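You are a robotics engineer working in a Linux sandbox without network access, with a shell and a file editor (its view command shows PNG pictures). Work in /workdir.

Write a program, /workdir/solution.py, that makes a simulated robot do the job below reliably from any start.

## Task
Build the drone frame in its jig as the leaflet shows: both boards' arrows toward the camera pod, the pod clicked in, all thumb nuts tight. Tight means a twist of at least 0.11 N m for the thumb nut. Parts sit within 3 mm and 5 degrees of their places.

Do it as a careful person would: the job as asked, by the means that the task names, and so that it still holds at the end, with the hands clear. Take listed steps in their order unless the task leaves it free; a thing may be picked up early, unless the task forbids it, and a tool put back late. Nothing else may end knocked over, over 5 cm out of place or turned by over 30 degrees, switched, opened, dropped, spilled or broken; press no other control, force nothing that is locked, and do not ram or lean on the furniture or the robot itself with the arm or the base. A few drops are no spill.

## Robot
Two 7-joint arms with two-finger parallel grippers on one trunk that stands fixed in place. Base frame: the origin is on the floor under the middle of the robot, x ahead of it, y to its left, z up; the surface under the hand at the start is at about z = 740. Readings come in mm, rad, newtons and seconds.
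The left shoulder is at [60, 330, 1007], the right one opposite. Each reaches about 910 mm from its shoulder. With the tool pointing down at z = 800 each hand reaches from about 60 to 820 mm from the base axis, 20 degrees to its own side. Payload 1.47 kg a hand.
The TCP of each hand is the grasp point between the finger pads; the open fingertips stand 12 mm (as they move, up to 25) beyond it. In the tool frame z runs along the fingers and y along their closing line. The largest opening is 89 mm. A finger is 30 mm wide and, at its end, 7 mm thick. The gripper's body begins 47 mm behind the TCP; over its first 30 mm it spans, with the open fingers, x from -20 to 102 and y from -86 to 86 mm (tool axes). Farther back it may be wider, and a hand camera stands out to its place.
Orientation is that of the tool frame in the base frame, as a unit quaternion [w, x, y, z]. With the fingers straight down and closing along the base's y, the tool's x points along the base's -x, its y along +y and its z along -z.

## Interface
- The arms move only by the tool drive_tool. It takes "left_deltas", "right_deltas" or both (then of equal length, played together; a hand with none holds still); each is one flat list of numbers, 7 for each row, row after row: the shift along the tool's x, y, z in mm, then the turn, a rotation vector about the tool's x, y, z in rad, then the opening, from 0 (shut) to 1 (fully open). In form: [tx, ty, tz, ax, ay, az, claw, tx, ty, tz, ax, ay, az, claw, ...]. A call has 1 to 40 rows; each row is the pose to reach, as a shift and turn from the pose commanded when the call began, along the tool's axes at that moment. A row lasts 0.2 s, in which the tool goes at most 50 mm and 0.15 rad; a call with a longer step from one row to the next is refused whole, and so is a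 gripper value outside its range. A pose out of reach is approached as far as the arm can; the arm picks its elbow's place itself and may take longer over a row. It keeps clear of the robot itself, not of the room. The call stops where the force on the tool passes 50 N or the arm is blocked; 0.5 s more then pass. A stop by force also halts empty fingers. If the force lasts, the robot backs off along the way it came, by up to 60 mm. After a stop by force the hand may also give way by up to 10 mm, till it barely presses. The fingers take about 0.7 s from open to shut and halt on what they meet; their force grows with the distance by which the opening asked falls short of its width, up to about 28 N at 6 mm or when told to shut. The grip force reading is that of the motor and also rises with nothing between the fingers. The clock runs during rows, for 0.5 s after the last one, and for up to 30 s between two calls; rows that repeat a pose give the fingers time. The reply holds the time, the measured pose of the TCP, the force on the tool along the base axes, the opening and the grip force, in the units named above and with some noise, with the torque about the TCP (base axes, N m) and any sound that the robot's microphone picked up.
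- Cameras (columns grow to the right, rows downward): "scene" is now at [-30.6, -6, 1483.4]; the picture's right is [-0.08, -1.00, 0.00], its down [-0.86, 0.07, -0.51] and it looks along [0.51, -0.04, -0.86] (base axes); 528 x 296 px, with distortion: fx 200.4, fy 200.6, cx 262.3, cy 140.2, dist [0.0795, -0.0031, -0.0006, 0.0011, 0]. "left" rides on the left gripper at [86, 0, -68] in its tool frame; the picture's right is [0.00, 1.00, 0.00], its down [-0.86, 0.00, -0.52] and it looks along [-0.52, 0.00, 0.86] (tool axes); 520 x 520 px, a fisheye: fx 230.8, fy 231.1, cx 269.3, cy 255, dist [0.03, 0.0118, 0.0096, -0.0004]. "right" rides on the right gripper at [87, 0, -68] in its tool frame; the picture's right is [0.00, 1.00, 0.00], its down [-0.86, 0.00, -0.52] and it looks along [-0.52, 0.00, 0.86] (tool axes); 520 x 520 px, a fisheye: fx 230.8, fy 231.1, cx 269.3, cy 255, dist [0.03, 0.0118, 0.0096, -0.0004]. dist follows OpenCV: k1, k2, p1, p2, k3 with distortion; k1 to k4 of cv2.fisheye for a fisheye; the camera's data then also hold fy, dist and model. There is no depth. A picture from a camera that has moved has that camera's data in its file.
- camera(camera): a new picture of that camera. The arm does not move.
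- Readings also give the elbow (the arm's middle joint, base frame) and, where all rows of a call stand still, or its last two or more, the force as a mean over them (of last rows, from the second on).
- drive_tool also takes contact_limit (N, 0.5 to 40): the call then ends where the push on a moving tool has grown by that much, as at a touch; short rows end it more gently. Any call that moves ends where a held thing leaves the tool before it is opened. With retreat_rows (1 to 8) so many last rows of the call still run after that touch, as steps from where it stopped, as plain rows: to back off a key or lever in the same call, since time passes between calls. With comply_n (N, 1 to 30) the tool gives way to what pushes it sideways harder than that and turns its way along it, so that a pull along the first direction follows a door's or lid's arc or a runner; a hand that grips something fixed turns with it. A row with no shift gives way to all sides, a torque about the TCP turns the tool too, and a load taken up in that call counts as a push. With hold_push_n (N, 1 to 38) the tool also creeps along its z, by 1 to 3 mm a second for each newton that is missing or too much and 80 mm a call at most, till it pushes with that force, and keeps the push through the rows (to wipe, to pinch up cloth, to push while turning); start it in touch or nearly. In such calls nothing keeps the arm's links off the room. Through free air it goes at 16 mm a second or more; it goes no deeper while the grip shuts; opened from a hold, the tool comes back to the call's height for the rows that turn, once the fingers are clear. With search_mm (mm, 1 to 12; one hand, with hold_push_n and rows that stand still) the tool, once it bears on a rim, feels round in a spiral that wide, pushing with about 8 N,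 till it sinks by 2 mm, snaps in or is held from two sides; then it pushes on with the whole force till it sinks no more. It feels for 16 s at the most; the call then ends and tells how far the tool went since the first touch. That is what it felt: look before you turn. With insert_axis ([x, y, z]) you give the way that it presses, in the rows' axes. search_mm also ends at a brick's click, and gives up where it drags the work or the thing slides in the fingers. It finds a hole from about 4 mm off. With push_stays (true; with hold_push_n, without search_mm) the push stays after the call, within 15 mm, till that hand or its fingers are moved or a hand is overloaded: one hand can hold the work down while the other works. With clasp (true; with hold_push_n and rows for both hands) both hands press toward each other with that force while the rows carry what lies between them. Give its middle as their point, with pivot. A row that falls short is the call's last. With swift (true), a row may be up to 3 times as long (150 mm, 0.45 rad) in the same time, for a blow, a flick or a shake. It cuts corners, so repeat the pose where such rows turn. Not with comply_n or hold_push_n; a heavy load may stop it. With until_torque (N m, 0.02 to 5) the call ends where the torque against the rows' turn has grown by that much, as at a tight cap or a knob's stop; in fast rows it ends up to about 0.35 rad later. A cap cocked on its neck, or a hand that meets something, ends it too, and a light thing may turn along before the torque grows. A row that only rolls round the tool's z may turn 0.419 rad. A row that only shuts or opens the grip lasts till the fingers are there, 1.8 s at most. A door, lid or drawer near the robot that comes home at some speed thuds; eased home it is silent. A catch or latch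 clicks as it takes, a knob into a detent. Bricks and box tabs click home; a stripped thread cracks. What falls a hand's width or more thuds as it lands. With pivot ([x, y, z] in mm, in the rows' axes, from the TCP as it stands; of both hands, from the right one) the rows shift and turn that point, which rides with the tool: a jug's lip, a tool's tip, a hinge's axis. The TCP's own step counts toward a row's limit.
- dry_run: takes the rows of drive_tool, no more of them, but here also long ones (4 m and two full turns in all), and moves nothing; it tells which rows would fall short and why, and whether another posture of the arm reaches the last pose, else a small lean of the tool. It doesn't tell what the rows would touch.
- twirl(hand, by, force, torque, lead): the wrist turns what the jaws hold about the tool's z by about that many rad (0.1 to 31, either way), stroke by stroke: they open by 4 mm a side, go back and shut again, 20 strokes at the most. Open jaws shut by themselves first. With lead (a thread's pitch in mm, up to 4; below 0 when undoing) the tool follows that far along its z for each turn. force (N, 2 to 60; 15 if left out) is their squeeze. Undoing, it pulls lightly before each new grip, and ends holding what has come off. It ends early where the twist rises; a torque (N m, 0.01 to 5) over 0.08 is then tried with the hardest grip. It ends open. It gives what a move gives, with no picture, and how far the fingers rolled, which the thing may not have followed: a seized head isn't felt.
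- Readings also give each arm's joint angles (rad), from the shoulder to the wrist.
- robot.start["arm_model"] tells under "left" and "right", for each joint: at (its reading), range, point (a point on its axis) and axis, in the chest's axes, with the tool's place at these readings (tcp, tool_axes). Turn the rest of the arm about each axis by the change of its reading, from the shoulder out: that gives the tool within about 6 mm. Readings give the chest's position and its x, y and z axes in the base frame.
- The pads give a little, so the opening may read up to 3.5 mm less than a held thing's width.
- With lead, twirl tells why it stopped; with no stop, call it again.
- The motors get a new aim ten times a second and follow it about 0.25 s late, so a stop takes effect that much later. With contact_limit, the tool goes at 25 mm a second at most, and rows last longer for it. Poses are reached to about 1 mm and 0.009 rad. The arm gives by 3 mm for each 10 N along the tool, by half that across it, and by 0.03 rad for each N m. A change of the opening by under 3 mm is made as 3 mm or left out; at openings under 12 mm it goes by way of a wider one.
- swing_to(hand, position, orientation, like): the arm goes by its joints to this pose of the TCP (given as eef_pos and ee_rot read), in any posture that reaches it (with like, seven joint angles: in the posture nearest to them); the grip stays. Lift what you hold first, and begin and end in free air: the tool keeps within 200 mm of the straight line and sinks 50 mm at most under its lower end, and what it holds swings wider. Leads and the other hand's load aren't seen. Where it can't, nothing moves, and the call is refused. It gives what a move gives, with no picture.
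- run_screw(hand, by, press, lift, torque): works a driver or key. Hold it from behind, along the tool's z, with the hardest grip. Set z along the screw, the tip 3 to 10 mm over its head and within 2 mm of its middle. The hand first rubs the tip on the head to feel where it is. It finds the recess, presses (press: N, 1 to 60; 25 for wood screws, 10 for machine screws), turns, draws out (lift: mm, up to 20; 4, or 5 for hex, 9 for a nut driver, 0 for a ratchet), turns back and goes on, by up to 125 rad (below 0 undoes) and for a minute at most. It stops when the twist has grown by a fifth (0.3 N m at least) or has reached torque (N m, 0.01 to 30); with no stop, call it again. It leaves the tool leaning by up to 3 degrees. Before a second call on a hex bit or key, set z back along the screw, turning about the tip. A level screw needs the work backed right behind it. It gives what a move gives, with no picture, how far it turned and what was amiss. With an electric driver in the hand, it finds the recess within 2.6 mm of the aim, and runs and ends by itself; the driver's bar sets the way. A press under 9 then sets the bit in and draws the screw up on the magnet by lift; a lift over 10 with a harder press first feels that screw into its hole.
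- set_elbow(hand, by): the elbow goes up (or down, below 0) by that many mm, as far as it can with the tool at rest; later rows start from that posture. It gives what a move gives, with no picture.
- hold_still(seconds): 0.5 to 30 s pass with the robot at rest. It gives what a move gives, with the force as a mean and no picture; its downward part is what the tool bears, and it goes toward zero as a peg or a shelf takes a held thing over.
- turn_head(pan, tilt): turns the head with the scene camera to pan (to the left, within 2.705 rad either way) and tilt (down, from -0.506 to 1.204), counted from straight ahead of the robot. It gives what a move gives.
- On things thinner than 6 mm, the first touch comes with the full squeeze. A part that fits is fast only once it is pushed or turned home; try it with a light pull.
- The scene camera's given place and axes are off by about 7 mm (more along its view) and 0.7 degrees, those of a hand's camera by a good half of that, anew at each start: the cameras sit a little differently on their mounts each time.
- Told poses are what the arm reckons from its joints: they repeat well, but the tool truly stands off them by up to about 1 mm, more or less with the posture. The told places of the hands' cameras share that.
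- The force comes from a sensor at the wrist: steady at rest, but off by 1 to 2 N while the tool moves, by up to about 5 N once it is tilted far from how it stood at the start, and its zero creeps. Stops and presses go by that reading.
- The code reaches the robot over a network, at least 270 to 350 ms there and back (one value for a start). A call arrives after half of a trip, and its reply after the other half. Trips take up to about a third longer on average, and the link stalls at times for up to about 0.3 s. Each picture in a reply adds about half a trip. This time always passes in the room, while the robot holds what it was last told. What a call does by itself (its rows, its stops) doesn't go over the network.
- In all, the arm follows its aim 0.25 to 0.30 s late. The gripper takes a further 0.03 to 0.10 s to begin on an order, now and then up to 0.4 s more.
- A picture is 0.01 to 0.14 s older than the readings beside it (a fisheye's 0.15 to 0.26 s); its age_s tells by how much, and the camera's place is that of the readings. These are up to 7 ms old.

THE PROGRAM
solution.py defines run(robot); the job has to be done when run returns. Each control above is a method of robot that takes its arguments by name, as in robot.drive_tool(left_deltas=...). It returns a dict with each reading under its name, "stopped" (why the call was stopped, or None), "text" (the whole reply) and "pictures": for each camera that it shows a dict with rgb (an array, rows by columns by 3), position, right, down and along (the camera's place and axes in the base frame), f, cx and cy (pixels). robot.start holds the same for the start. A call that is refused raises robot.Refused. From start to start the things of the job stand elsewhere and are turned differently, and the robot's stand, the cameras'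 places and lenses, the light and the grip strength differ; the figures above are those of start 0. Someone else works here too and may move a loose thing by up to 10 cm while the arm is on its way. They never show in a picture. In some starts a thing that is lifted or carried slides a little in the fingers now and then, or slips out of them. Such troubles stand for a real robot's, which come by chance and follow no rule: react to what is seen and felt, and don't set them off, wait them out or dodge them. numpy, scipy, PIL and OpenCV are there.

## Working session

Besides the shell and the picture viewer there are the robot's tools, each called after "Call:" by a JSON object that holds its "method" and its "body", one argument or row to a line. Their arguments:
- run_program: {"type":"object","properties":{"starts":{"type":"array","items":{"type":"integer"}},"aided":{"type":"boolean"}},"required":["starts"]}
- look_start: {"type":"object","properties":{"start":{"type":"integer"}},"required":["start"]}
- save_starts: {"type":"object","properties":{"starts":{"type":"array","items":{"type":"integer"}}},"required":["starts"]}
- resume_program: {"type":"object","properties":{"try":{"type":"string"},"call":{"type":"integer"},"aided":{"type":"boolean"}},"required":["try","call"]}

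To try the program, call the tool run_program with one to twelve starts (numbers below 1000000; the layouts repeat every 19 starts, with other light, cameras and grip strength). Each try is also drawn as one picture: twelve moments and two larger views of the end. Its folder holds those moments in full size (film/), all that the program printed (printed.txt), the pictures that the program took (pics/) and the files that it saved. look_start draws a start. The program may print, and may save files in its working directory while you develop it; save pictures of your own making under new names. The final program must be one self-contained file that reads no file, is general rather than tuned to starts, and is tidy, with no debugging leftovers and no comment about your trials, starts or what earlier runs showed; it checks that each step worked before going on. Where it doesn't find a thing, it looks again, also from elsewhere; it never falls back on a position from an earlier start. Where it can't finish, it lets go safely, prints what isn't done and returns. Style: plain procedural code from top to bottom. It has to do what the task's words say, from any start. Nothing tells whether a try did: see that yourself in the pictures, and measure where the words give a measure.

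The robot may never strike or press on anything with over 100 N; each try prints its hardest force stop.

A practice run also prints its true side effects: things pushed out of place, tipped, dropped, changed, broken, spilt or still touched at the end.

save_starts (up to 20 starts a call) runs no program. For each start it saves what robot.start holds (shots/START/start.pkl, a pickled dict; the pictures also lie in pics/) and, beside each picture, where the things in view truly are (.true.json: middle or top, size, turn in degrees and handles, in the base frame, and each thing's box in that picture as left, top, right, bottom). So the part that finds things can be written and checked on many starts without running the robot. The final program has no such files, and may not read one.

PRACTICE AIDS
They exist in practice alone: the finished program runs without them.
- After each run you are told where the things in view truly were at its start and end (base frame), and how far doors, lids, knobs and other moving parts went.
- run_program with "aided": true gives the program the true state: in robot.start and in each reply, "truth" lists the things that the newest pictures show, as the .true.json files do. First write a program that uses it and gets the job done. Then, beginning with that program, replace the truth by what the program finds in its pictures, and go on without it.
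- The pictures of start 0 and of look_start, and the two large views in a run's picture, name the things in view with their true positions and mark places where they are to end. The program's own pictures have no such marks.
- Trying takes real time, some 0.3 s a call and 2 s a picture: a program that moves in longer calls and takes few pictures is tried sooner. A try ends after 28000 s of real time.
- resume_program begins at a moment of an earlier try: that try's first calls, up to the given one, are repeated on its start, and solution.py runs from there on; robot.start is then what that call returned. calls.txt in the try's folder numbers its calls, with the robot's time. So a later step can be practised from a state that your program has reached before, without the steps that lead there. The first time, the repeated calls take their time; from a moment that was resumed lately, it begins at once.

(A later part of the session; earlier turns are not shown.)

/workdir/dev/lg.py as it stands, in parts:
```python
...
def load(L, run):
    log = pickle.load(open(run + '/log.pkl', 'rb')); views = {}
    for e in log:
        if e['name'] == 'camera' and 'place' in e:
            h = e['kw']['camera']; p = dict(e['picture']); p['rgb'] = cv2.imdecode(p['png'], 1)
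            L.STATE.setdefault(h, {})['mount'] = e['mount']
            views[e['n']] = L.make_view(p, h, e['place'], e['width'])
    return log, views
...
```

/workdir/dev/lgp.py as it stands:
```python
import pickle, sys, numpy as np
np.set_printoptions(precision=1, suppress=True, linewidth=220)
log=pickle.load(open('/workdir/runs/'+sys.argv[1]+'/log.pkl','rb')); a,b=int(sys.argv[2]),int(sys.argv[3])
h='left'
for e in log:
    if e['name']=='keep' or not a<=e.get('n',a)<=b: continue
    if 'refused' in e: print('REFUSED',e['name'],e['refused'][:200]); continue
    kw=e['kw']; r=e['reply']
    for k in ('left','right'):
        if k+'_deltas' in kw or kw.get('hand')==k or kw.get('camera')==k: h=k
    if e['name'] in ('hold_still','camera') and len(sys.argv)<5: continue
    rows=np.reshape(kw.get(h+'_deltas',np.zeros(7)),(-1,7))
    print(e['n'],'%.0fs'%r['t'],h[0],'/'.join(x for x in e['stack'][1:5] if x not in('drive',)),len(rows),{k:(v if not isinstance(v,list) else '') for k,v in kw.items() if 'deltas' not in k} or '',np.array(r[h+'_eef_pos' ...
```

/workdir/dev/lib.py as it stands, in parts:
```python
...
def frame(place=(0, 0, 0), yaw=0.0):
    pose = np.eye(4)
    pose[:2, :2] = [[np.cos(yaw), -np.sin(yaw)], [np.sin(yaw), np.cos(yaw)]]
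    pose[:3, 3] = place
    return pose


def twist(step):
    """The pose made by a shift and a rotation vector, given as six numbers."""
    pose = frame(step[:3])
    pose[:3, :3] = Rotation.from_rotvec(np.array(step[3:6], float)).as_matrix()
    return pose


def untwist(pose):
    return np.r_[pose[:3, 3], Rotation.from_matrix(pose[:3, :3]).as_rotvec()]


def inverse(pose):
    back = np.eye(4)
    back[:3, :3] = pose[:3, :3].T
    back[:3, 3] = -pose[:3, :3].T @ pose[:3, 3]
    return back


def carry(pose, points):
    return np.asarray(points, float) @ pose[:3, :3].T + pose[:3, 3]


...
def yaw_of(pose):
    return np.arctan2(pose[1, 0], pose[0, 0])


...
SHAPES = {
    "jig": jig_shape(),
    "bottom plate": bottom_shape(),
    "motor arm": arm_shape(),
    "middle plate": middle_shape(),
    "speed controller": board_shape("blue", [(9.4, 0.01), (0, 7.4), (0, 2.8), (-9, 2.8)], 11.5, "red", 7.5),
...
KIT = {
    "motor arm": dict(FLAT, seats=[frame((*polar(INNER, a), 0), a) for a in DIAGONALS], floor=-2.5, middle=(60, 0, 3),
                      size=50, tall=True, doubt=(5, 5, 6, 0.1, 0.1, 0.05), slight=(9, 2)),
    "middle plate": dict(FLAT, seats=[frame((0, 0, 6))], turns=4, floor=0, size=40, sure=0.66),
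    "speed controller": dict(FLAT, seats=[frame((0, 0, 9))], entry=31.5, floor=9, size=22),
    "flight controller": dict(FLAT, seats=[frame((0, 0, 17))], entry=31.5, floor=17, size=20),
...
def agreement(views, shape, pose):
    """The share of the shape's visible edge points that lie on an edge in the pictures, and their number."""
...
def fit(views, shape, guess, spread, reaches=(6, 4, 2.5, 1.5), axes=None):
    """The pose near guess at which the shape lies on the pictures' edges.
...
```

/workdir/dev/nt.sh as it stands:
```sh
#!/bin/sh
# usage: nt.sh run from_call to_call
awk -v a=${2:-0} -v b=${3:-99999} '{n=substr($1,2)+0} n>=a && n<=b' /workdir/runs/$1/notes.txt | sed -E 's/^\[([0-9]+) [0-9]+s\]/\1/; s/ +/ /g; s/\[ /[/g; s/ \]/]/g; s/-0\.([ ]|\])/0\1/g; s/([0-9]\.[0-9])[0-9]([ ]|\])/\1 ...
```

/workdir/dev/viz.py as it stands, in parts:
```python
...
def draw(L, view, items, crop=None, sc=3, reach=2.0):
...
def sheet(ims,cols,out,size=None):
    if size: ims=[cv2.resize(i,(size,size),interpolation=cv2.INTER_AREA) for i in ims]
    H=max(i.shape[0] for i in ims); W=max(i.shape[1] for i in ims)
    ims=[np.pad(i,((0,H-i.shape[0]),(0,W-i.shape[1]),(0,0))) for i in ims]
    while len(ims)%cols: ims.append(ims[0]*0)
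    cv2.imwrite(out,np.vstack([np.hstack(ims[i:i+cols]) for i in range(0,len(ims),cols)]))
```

View /workdir/tmp/a.png

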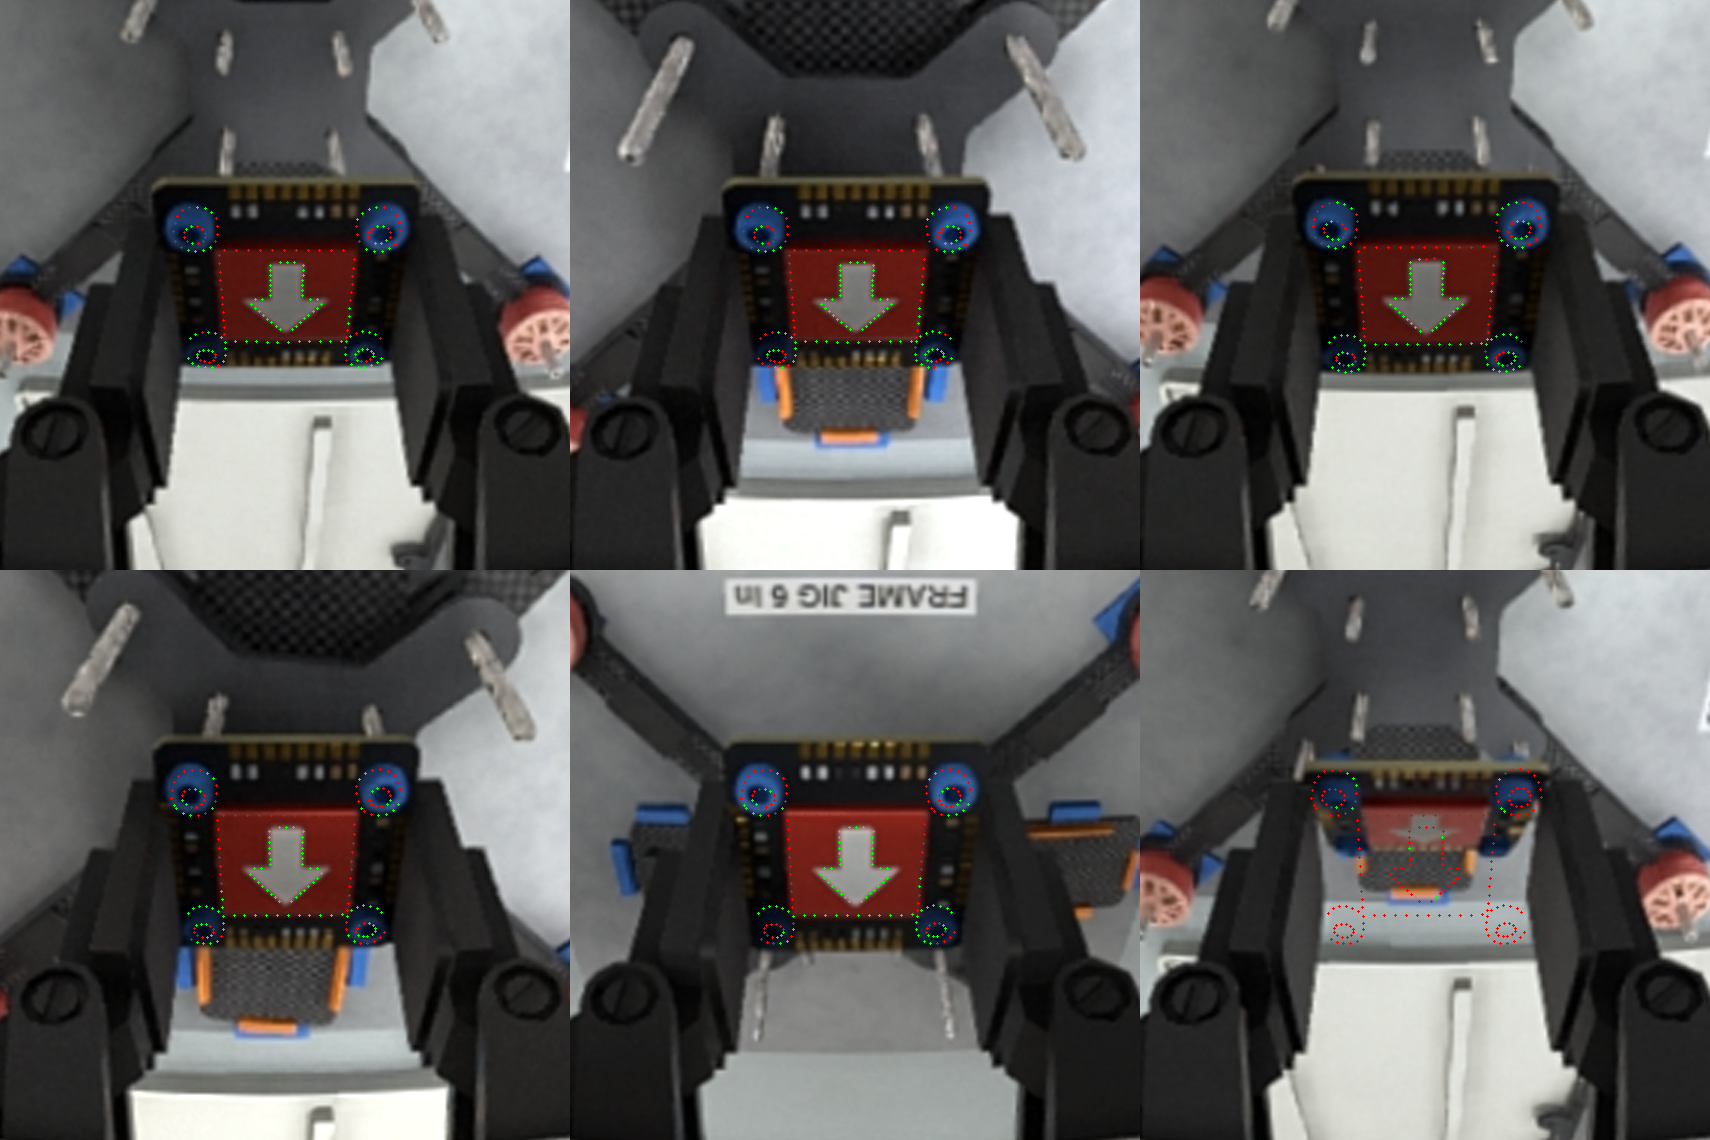

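```bash
cd /workdir/dev && export OMP_NUM_THREADS=1 OPENBLAS_NUM_THREADS=1 && cat > t29.py <<'E'
import lib as L, lg, viz, numpy as np, sys, cv2, glob, pickle
D=[]
for run in sorted(glob.glob('/workdir/runs/019_*')+glob.glob('/workdir/runs/02*')):
    log,views=lg.load(L,run)
    cams=[e for e in log if e['name']=='camera']; seen=None; done=set()
    for e in log:
        if e.get('what')=='seen': seen=e
        if e.get('what')=='put':
            for c in cams:
                if seen['n']<c['n']<=e['n'] and c['n'] not in done:
                    done.add(c['n']); D.append((run[-11:],c['n'],e['plan']['kind'],views[c['n']],e['plan']['taken']))
pickle.dump(D,open('/workdir/tmp/held.pkl','wb')); print(len(D))
E
python3 t29.py; cat > t30.py <<'E'
import lib as L, numpy as np, pickle
D=pickle.load(open('/workdir/tmp/held.pkl','rb')); R={}
for run,n,kind,v,taken in D:
    tips=v['tool']@L.frame((0,0,20)); out=[]
    for sx in (0.7,4):
        pose=L.fit([v],L.SHAPES[kind],v['tool']@taken,(sx,0.4,max(sx,2.5),0.04 if kind=='motor arm' else .005,.015,.01*(L.KIT[kind]['turns']<24)),(4,2.5,1.5),tips)
        d=L.untwist(L.inverse(tips)@pose@L.inverse(taken)@L.frame((0,0,20))); out+=[d[0],d[2],d[4]*57.3,L.agreement([v],L.SHAPES[kind],pose)[0]]
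    R.setdefault(kind,[]).append(out)
    if abs(out[1])>2 or out[3]<0.5: print(run,n,kind,np.array(out))
for k,r in R.items():
    r=np.array(r); r=r[(np.abs(r[:,1])<2)&(r[:,3]>.5)]; print(k,len(r),r.mean(0),r.std(0))
E
python3 t30.py
```

```text
202
019_start38 402 top plate [-0.75  2.12  0.46  0.86 -0.86  2.22  0.44  0.85]
019_start38 405 top plate [-0.67  2.07  0.45  0.85 -0.82  2.2   0.44  0.83]
019_start39 231 speed controller [-0.19  0.32  0.03  0.28 -2.69  0.68 -0.26  0.31]
019_start39 234 speed controller [-0.18  0.32  0.19  0.28 -2.72  1.   -0.15  0.33]
020_start42 95 motor arm [ 0.35  2.75 -1.05  0.58  0.66  1.61 -1.03  0.51]
020_start42 98 motor arm [ 0.3   2.9  -1.13  0.61  0.69  1.45 -1.13  0.5 ]
020_start42 187 speed controller [-0.16  0.71 -0.39  0.32 -0.55  1.06 -0.49  0.32]
020_start42 190 speed controller [-0.15  0.69 -0.4   0.34 -0.57  1.08 -0.5   0.35]
020_start42 198 speed controller [-0.54 -0.82  0.08  0.36 -1.61  0.09 -0.25  0.35]
020_start42 201 speed controller [0.18 1.02 0.07 0.32 0.42 0.85 0.19 0.32]
020_start42 209 speed controller [ 0.59  0.78 -0.02  0.3   1.72 -0.17  0.25  0.31]
020_start42 212 speed controller [ 0.5   0.58  0.02  0.3   1.56 -0.14  0.09  0.29]
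020_start42 215 speed controller [ 0.56  0.68 -0.05  0.3   1.67 -0.18  0.13  0.3 ]
020_start44 210 speed controller [0.18 0.88 0.16 0.28 0.9  0.46 0.08 0.32]
020_start44 213 speed controller [0.33 1.02 0.16 0.31 0.9  0.57 0.1  0.33]
020_start44 232 flight controller [ 0.11  0.56 -0.2   0.16  0.77 -0.12 -0.05  0.16]
020_start44 235 flight controller [ 0.07  0.74 -0.02  0.13  0.48  0.31  0.07  0.15]
motor arm 62 [-0.02  0.07 -0.21  0.88 -0.04  0.09 -0.2   0.88] [0.36 0.46 0.65 0.07 0.42 0.49 0.65 0.07]
middle plate 14 [-0.29  0.18  0.08  0.88 -0.32  0.21  0.07  0.88] [0.25 0.24 0.17 0.03 0.28 0.24 0.17 0.02]
speed controller 10 [ 0.14 -0.06  0.03  0.86  0.29 -0.19  0.08  0.86] [0.31 0.29 0.23 0.05 0.58 0.38 0.2  0.05]
flight controller 10 [ 0.21 -0.38 -0.12  0.82  0.47 -0.63  0.    0.82] [0.15 0.27 0.2  0.08 0.36 0.34 0.13 0.07]
camera pod 13 [ 0.14 -0.16  0.01  0.77  0.18 -0.2   0.    0.77] [0.31 0.56 0.07 0.08 0.39 0.64 0.05 0.08]
spacer 47 [-0.03  0.02  0.05  0.94 -0.23  0.22  0.07  0.95] [0.12 0.35 0.15 0.09 0.76 0.75 0.08 0.06]
top plate 8 [-0.51 -0.23  0.28  0.76 -0.58 -0.18  0.26  0.76] [0.14 0.3  0.31 0.07 0.19 0.31 0.31 0.06]
thumb nut 21 [-0.14 -0.22  0.09  0.91 -0.9   0.57  0.07  0.94] [0.17 0.39 0.09 0.13 1.15 1.16 0.07 0.11]
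```

```bash
cd /workdir/dev && export OMP_NUM_THREADS=1 OPENBLAS_NUM_THREADS=1 && cat > t31.py <<'E'
import lib as L, numpy as np, pickle, viz, time
D=pickle.load(open('/workdir/tmp/held.pkl','rb')); ims=[]
for run,n,kind,v,taken in D:
    if (run[-2:],n) not in (('39',231),('42',187),('42',212),('44',210),('44',232),('42',95),('38',402)): continue
    tips=v['tool']@L.frame((0,0,20)); best=[]; t=time.time()
    for x in (-10,-5,0,5,10):
      for z in (-4,0,4,8):
        for sw in (0,-12,12):
            g=tips@L.twist([x,0,z,0,sw/57.3,0])@L.inverse(tips)@v['tool']@taken
            pose=L.fit([v],L.SHAPES[kind],g,(4,.4,4,0.04 if kind=='motor arm' else .005,.1,.01),(6,4,2.5,1.5),tips)
            d=L.untwist(L.inverse(tips)@pose@L.inverse(taken)@L.frame((0,0,20))); best.append((L.agreement([v],L.SHAPES[kind],pose)[0],d*[1,1,1,57.3,57.3,57.3],pose))
    best.sort(key=lambda b:-b[0]); print(run,n,kind,round(best[0][0],2),best[0][1],sum(b[0]>best[0][0]-.06 for b in best),'%.1fs'%(time.time()-t))
    ims.append(viz.draw(L,v,[(kind,best[0][2])],sc=2,crop=200))
viz.sheet(ims,4,'/workdir/tmp/a.png')
E
python3 t31.py; cd ..; sh dev/nt.sh 020_start44 200 241; python3 dev/lgp.py 020_start44 204 209 | cut -c1-150
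```

```text
019_start38 402 top plate 0.86 [-0.85  0.15  2.22 -0.05  0.48  0.29] 4 1.1s
019_start39 231 speed controller 0.92 [ 2.7  -0.24  1.13 -0.08  1.99  0.17] 15 1.6s
020_start42 95 motor arm 0.99 [-0.68  0.14  1.37  0.16 -5.07  0.03] 6 1.2s
020_start42 187 speed controller 0.88 [ 5.6  -0.16  1.56  0.    3.12 -0.08] 13 1.6s
020_start42 212 speed controller 0.89 [ 5.25 -0.19  0.09 -0.02 -3.64 -0.03] 15 1.6s
020_start44 210 speed controller 0.92 [ 3.74 -0.28  0.49  0.08  2.81 -0.15] 13 1.6s
020_start44 232 flight controller 0.8 [ 3.88  0.27  2.06  0.05 -0.64 -0.05] 13 1.5s
200 take speed controller right (445.8 -289.9 753.9 | -179.9 t0.0) x 0 yaw 0 lean 0 cost 6.8 
203 seen (445.7 -290.2 753.3 | -179.9 t0.0) 0.9 205 0.96
206 shut 41.1 [-1.4 -0.2 0.1] tips -4.38
210 in hand [1.2 -0.1 2.8 0.0 0.7 -0.0] 0.7 g 24.7
210 frame [0.1 -1.0 -0.0] (0.7 156)
213 in hand [1.1 -0.1 2.9 0.0 0.4 -0.0] 0.7 g 24.4
215 down [-0.6 0.1 0.6] [-1.4 -0.3 -0.2] 
219 frame [-1.1 -0.9 -0.1] (0.7 333)
219 seated [-0.5 0.2 0.5 -0.0 -0.2 0.3] (0.7 205)
222 take flight controller right (527.7 -290.0 753.6 | -179.8 t0.0) x 0 yaw 270 lean 0 cost 5.2 
225 seen (527.8 -290.2 753.6 | 179.9 t0.0) 0.8 178 0.99
228 shut 38.1 [-1.5 -1. 0.] tips -5.11
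232 in hand [1.6 0.2 4.5 -0.0 -1.1 -0.0] 0.6 g 27.5
232 frame [-1.4 -1.4 -0.0] (0.9 287)
235 in hand [1.8 0.3 4.2 -0.0 -1.3 -0.0] 0.7 g 27.9
237 down [0.2 -0.0 -0.0] [-1. -0.8 -0.7] 
241 frame [-1.4 -1.1 -0.2] (0.8 326)
241 seated [0.4 0.4 1.0 -0.0 -0.0 0.2] (0.8 179)
204 364s r go/take/mount_one 1  [ 445.6 -290.7  802.2] F [-1.1 -0.6  0.1] Mz 0.01 w 54.0 g 0.1 J [ 0.7  0.  -0.6  2.5  0.   0.6  0.1]  
205 366s r go/touch_down/take 7 {'contact_limit': 5} [ 445.9 -290.5  772.5] F [-1.2 -0.2  0.1] Mz 0.0 w 54.0 g 0.0 J [ 0.6  0.1 -0.5  2.5  0.2  0.5 -0
206 368s r go/take/mount_one 1  [ 446.  -290.3  772.8] F [-1.4 -0.2  0.1] Mz 0.0 w 41.1 g 24.7 J [ 0.6  0.1 -0.5  2.5  0.2  0.5 -0. ]  
207 370s r rise/take/mount_one 6  [ 444.9 -290.8  865.4] F [-1.2 -0.5  0.1] Mz 0.0 w 40.7 g 24.9 J [ 0.6 -0.1 -0.5  2.5 -0.1  0.8  0.2]  
208 374s r <genexpr>/fly/line_up 12  [530.4  50.8 866. ] F [-0.9 -0.5 -0.5] Mz -0.02 w 40.7 g 24.2 J [ 0.9  0.6 -0.3  1.6  0.2  1.   2.1]  
```

View /workdir/tmp/a.png

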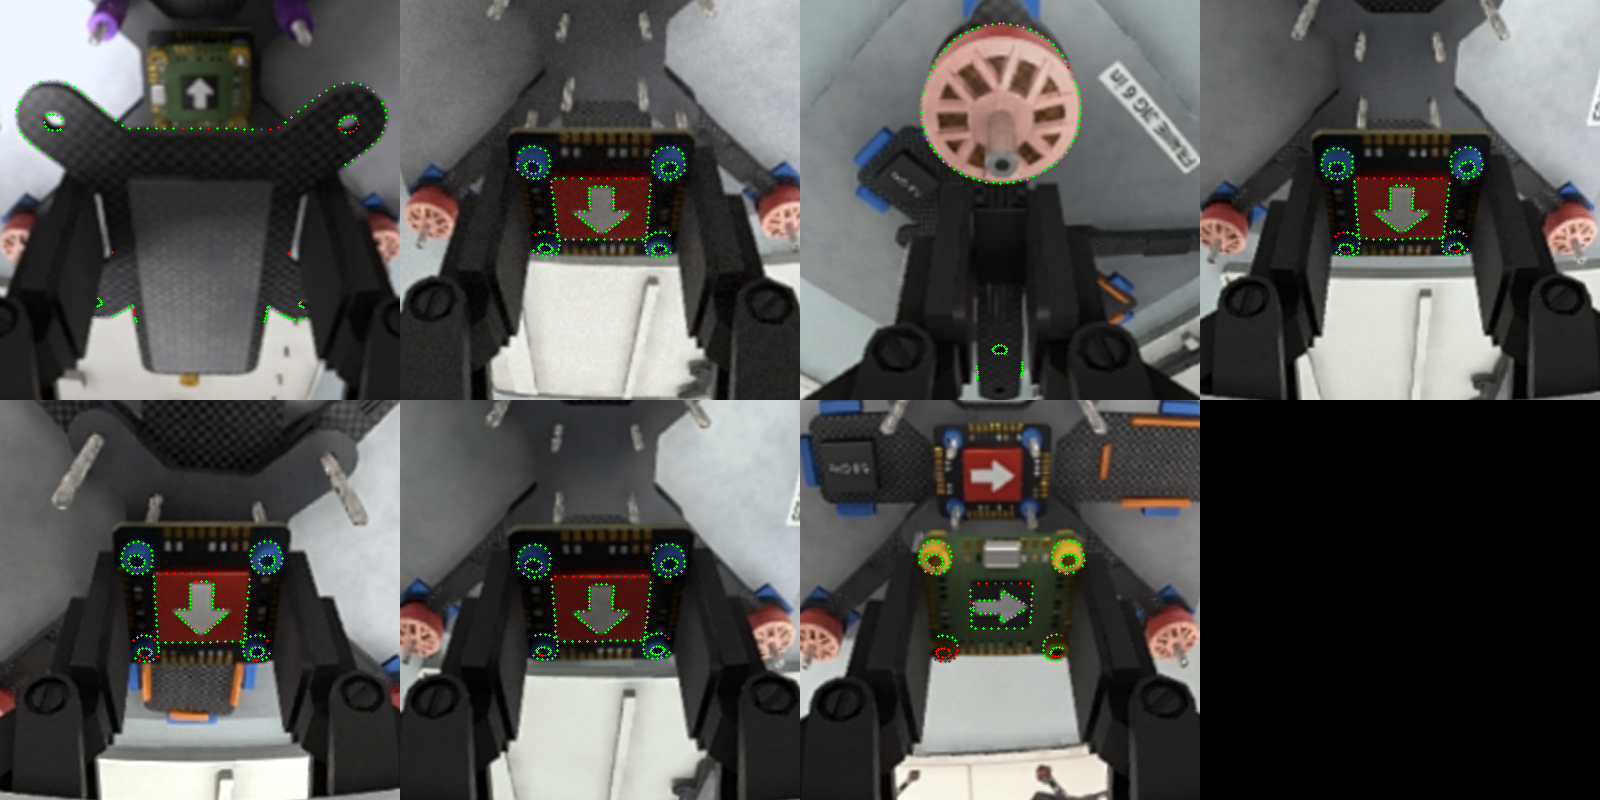

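```bash
cd /workdir/dev && export OMP_NUM_THREADS=1 OPENBLAS_NUM_THREADS=1 && cat > t32.py <<'E'
import lib as L, lg, numpy as np, sys
for run in sys.argv[1:]:
    log,views=lg.load(L,'/workdir/runs/'+run); print(run)
    puts=[e for e in log if e.get('what')=='put']; jig=puts[0]['jig']; cams=[e for e in log if e['name']=='camera']
    cur=[jig@s for s in L.KIT['motor arm']['seats']]
    n0=[e['n'] for e in puts if e['plan']['kind']=='middle plate'][0]-4
    for c in cams:
        if c['n']<n0 or c['stack'][2] not in ('mount_one','tighten'): continue
        v=views[c['n']]; s=''
        last=[e for e in puts if e['n']<c['n']][-1]
        for i in range(4):
            p=L.fit([v],L.SHAPES['motor arm'],cur[i],(1,2,0,0,0,.04),(4,2.5,1.5)); sh,cnt=L.agreement([v],L.SHAPES['motor arm'],p)
            if sh>.4 and cnt>60:
                cur[i]=p; seat=jig@L.KIT['motor arm']['seats'][i]; d=L.inverse(seat)@p
                s+=' | %4.1f° root %4.1f tip %4.1f'%(np.degrees(L.yaw_of(d)),L.carry(d,[12,0,0])[1],L.carry(d,[113,0,0])[1])
            else: s+=' | '+' '*24
        print(c['n'],last['plan']['kind'][:6],s,np.degrees(L.yaw_of(L.inverse(jig)@last['frame'])).round(1))
E
python3 t32.py 020_start42 020_start44
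```

```text
020_start42
177 middle  |                          |  1.7° root -0.5 tip  2.6 | -1.3° root  1.0 tip -1.3 |                          0.7
180 middle  |                          |                          |                          |                          0.7
229 speed   |  0.8° root -1.5 tip -0.1 |                          |                          | -0.9° root  0.6 tip -1.0 0.0
232 speed   |  3.0° root -4.3 tip  1.1 |                          |                          |                          0.0
251 speed   |  3.4° root -5.0 tip  0.9 |                          | -3.1° root  0.8 tip -4.6 |                          0.0
254 speed   |  4.8° root -6.4 tip  2.0 |                          |                          |                          0.0
274 speed   |                          | -1.2° root -1.6 tip -3.7 | -4.5° root  0.8 tip -7.1 |                          -0.4
277 speed   |                          |                          |                          |                          -0.4
296 flight  |                          | -1.1° root -0.9 tip -2.8 |                          |                          -0.5
299 flight  |                          | -0.1° root -1.3 tip -1.6 |                          |                          -0.5
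321 camera  |  2.2° root -4.8 tip -0.9 | -2.8° root -0.7 tip -5.6 | -4.3° root  3.0 tip -4.6 | -0.4° root -0.8 tip -1.5 -0.2
324 camera  |                          | -3.1° root -0.7 tip -6.2 |                          |                          -0.2
343 spacer  |                          | -2.8° root -0.6 tip -5.5 | -4.9° root  3.4 tip -5.2 | -0.7° root -0.6 tip -1.9 -0.1
346 spacer  |                          |                          |                          |                          -0.1
367 spacer  |  3.1° root -4.9 tip  0.6 | -2.3° root -0.1 tip -4.1 | -4.3° root  4.0 tip -3.6 |                          -0.6
370 spacer  |                          |  0.1° root  2.3 tip  2.6 | -3.9° root  3.8 tip -3.0 |                          -0.6
389 spacer  |                          |                          |                          |                          -0.1
392 spacer  |                          |                          | -3.4° root  3.3 tip -2.6 |                          -0.1
412 spacer  |                          |                          |                          |                          -0.2
415 spacer  |                          |                          |                          |                          -0.2
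436 top pl  |  1.0° root -2.0 tip -0.2 | -2.4° root -0.1 tip -4.3 | -4.4° root  2.6 tip -5.1 |                          -0.0
439 top pl  |                          |                          | -5.4° root  0.3 tip -9.2 |                          -0.0
458 thumb   |                          | -1.6° root -0.5 tip -3.2 |                          |                          0.2
461 thumb   |                          |                          |                          |                          0.2
480 thumb   |                          | -2.5° root  0.3 tip -4.2 | -4.9° root  1.4 tip -7.3 |                          0.6
483 thumb   |                          | -2.2° root  0.7 tip -3.2 | -7.0° root -0.4 tip -12.7 |                          0.6
502 thumb   | -0.3° root -0.6 tip -1.1 | -1.5° root -0.0 tip -2.6 | -4.5° root  2.4 tip -5.6 |                          0.8
505 thumb   |                          |                          |                          |                          0.8
020_start44
200 middle  |                          |  1.3° root -0.3 tip  1.9 |                          |                          0.7
203 middle  |                          |                          |                          |                          0.7
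222 speed   |                          |                          |                          |                          -0.0
225 speed   |                          |                          |                          |                          -0.0
244 flight  |                          |                          |                          |                          -0.0
247 flight  |                          |                          |                          |                          -0.0
269 camera  |                          |                          |                          |                          -0.2
272 camera  |                          |                          |                          |                          -0.2
292 spacer  |                          |  2.3° root -1.4 tip  2.6 | -0.8° root  0.6 tip -0.8 |                          -0.4
295 spacer  |                          |                          |                          |                          -0.4
314 spacer  |                          |  0.6° root  1.5 tip  2.7 |                          |                          0.2
317 spacer  |                          |  1.0° root  0.9 tip  2.7 |                          |                          0.2
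320 spacer  |                          |  0.2° root  2.2 tip  2.6 |                          |                          0.2
339 spacer  |                          |                          |                          |                          -0.1
342 spacer  |                          |                          |                          |                          -0.1
362 spacer  |                          |                          |                          |                          -0.0
365 spacer  |                          |                          |                          |                          -0.0
385 top pl  |                          |  2.0° root -1.0 tip  2.6 | -1.2° root  0.6 tip -1.6 |  0.3° root  0.3 tip  0.8 0.1
391 top pl  |  0.6° root -2.0 tip -1.0 |  2.2° root -1.1 tip  2.7 | -1.5° root  1.3 tip -1.3 |  0.4° root -0.5 tip  0.3 0.1
394 top pl  |                          |  3.0° root -3.0 tip  2.3 |                          |                          0.1
413 thumb   |                          |                          |                          |                          -0.3
416 thumb   |  0.7° root -2.5 tip -1.3 |  1.7° root -0.4 tip  2.7 | -2.0° root  2.4 tip -1.1 |                          -0.3
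419 thumb   |                          |                          |                          |                          -0.3
422 thumb   |                          |                          |                          |                          -0.3
425 thumb   |                          |                          |                          |                          -0.3
444 thumb   |                          |                          |                          |                          -1.0
447 thumb   |  0.6° root -3.1 tip -2.0 |  1.4° root  0.2 tip  2.6 | -2.3° root  3.3 tip -0.8 |                          -1.0
450 thumb   |                          |                          | -2.3° root  2.6 tip -1.4 |                          -1.0
469 thumb   |                          |                          |                          |                          -0.4
472 thumb   |                          |                          |                          |                          -0.4
```

```bash
cd /workdir/dev && export OMP_NUM_THREADS=1 OPENBLAS_NUM_THREADS=1 && cat > t32.py <<'E'
import lib as L, lg, numpy as np, sys, viz
for run in sys.argv[1:]:
    log,views=lg.load(L,'/workdir/runs/'+run); print(run)
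    puts=[e for e in log if e.get('what')=='put']; jig=puts[0]['jig']; cams=[e for e in log if e['name']=='camera']
    cur=[0]*4; ims=[]
    n0=[e['n'] for e in puts if e['plan']['kind']=='middle plate'][0]-4
    for c in cams:
        if c['n']<n0 or c['stack'][1] not in ('mount_one','tighten'): continue
        v=views[c['n']]; s=''; P=[]
        last=[e for e in puts if e['n']<c['n']][-1]
        for i in range(4):
            seat=last['frame']@L.KIT['motor arm']['seats'][i]@L.frame((12.7,0,0))
            p=L.fit([v],L.SHAPES['motor arm'],seat@L.frame(yaw=cur[i])@L.frame((-12.7,0,0)),(.6,.4,0,0,0,.04),(4,2.5,1.5),seat); sh,cnt=L.agreement([v],L.SHAPES['motor arm'],p)
            P.append(('motor arm',p))
            if sh>.3 and cnt>60:
                cur[i]=L.yaw_of(L.inverse(seat)@p); d=L.inverse(jig@L.KIT['motor arm']['seats'][i])@p
                s+=' | %4.1f° tip %4.1f'%(np.degrees(cur[i]),L.carry(d,[113,0,0])[1])
            else: s+=' | '+' '*14
        print(c['n'],last['plan']['kind'][:6],s,L.untwist(L.inverse(jig)@last['frame'])[[0,1,5]]*[1,1,57.3])
        ims.append(viz.draw(L,v,P,sc=2)[200:900,100:940])
    viz.sheet([ims[0],ims[3],ims[8],ims[-1]],2,'/workdir/tmp/a_%s.png'%run[-2:])
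E
python3 t32.py 020_start42 020_start44
```

```text
020_start42
171 middle  |  0.1° tip  0.1 | -0.8° tip  1.4 | -1.0° tip  1.1 | -1.4° tip -2.1 [ 0.12 -1.79  0.71]
271 speed   |  1.1° tip -0.7 | -1.8° tip -5.2 | -3.4° tip -4.9 | -1.1° tip -2.0 [ 1.98 -0.47 -0.44]
293 flight  |  1.2° tip -0.8 | -1.8° tip -5.1 | -3.3° tip -4.8 | -0.7° tip -2.0 [ 1.63 -0.83 -0.52]
317 camera  |  0.3° tip -1.2 | -2.7° tip -6.0 | -2.8° tip -3.7 | -1.2° tip -1.8 [ 1.69 -0.53 -0.17]
340 spacer  |  0.0° tip -1.3 | -2.4° tip -5.3 | -3.2° tip -4.4 | -1.4° tip -2.0 [ 1.41 -0.47 -0.15]
362 spacer  |  1.0° tip -1.4 | -1.4° tip -4.8 | -1.7° tip -2.1 | -0.7° tip -1.4 [ 2.36 -0.66 -0.59]
386 spacer  |  0.4° tip -1.3 | -2.5° tip -5.0 | -2.9° tip -2.9 | -1.1° tip -1.9 [ 1.92 -1.43 -0.06]
408 spacer  |  0.2° tip -2.0 | -2.3° tip -4.5 | -3.1° tip -3.4 | -1.1° tip -2.5 [ 1.12 -1.56 -0.22]
431 top pl  | -0.2° tip -2.0 | -2.4° tip -4.5 | -3.2° tip -3.0 |  0.4° tip  0.6 [ 1.45 -1.48 -0.03]
455 thumb   |  0.3° tip -0.7 | -2.8° tip -4.6 | -3.5° tip -3.6 | -1.2° tip -1.9 [ 1.62 -1.5   0.18]
477 thumb   | -0.2° tip -0.4 | -2.7° tip -3.5 | -4.4° tip -4.4 | -2.4° tip -2.6 [ 1.45 -1.    0.61]
499 thumb   | -1.2° tip -1.5 | -2.4° tip -3.0 | -4.3° tip -4.1 | -4.4° tip -5.5 [ 1.26 -0.7   0.75]
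521 thumb   |  0.3° tip -0.9 | -1.6° tip -3.3 | -2.8° tip -3.7 | -1.1° tip -2.5 [ 0.91 -0.89 -0.15]
525 thumb   |  0.1° tip -1.1 | -1.6° tip -2.4 | -2.2° tip -3.2 | -1.0° tip -2.9 [ 0.91 -0.89 -0.15]
611 thumb   |  2.4° tip  2.4 | -0.6° tip -2.2 | -2.0° tip -2.7 | -0.2° tip -0.8 [ 0.91 -0.89 -0.15]
638 thumb   |  4.3° tip  6.0 |  0.1° tip  0.0 | -1.9° tip -2.4 |                [ 0.91 -0.89 -0.15]
020_start44
194 middle  | -0.2° tip -0.7 | -0.4° tip  2.2 | -1.6° tip  0.1 | -0.6° tip -0.0 [ 0.46 -1.3   0.73]
219 speed   | -0.2° tip -1.1 |  0.8° tip  2.1 | -1.3° tip -1.5 |  0.3° tip -0.4 [ 0.19 -1.05 -0.03]
241 flight  | -0.3° tip -1.5 | -0.4° tip  1.9 | -0.8° tip -1.2 |  1.1° tip -0.7 [-1.42 -1.46 -0.03]
265 camera  | -1.1° tip -1.7 |                | -0.2° tip -1.1 |  1.2° tip -0.8 [-1.52 -0.81 -0.18]
289 spacer  |  0.3° tip  0.0 |  1.6° tip  3.3 | -0.4° tip -1.4 |  0.8° tip -0.3 [-0.33 -1.14 -0.37]
311 spacer  | -0.7° tip  0.0 |  0.3° tip  2.6 | -0.3° tip -1.0 |  0.6° tip -0.4 [-1.74 -0.91  0.18]
336 spacer  | -0.1° tip -0.4 |  0.5° tip  2.5 | -0.5° tip -0.9 |  1.1° tip -0.1 [-1.23 -1.52 -0.08]
358 spacer  |                |  0.9° tip  2.7 | -0.5° tip -0.9 |  1.1° tip  0.5 [-1.17 -1.45 -0.03]
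382 top pl  | -0.1° tip -0.3 |  0.9° tip  2.6 | -0.6° tip -0.8 |  2.6° tip  2.8 [-1.53 -1.45  0.06]
410 thumb   | -0.6° tip -1.6 |  1.2° tip  2.6 | -0.2° tip -0.9 |  0.9° tip -0.6 [-1.6  -0.55 -0.27]
441 thumb   |  0.6° tip  0.1 |  1.9° tip  2.3 |  0.6° tip -1.2 |  1.8° tip -0.0 [-1.43 -0.31 -0.96]
466 thumb   | -2.1° tip -4.3 |  1.8° tip  3.3 | -0.0° tip -0.7 |  1.7° tip  0.4 [-1.49 -0.75 -0.43]
488 thumb   | -0.2° tip -1.1 |  2.2° tip  4.4 | -0.1° tip -1.2 |  2.4° tip  1.0 [-1.87 -0.99 -0.45]
492 thumb   |  0.9° tip  0.8 |  1.9° tip  4.7 |                |  2.7° tip  1.3 [-1.87 -0.99 -0.45]
576 thumb   |  1.7° tip  2.4 |  1.8° tip  3.7 |  0.8° tip  0.2 |  3.4° tip  3.2 [-1.87 -0.99 -0.45]
604 thumb   |  2.9° tip  4.1 |  3.0° tip  5.7 |                |  4.9° tip  5.7 [-1.87 -0.99 -0.45]
```

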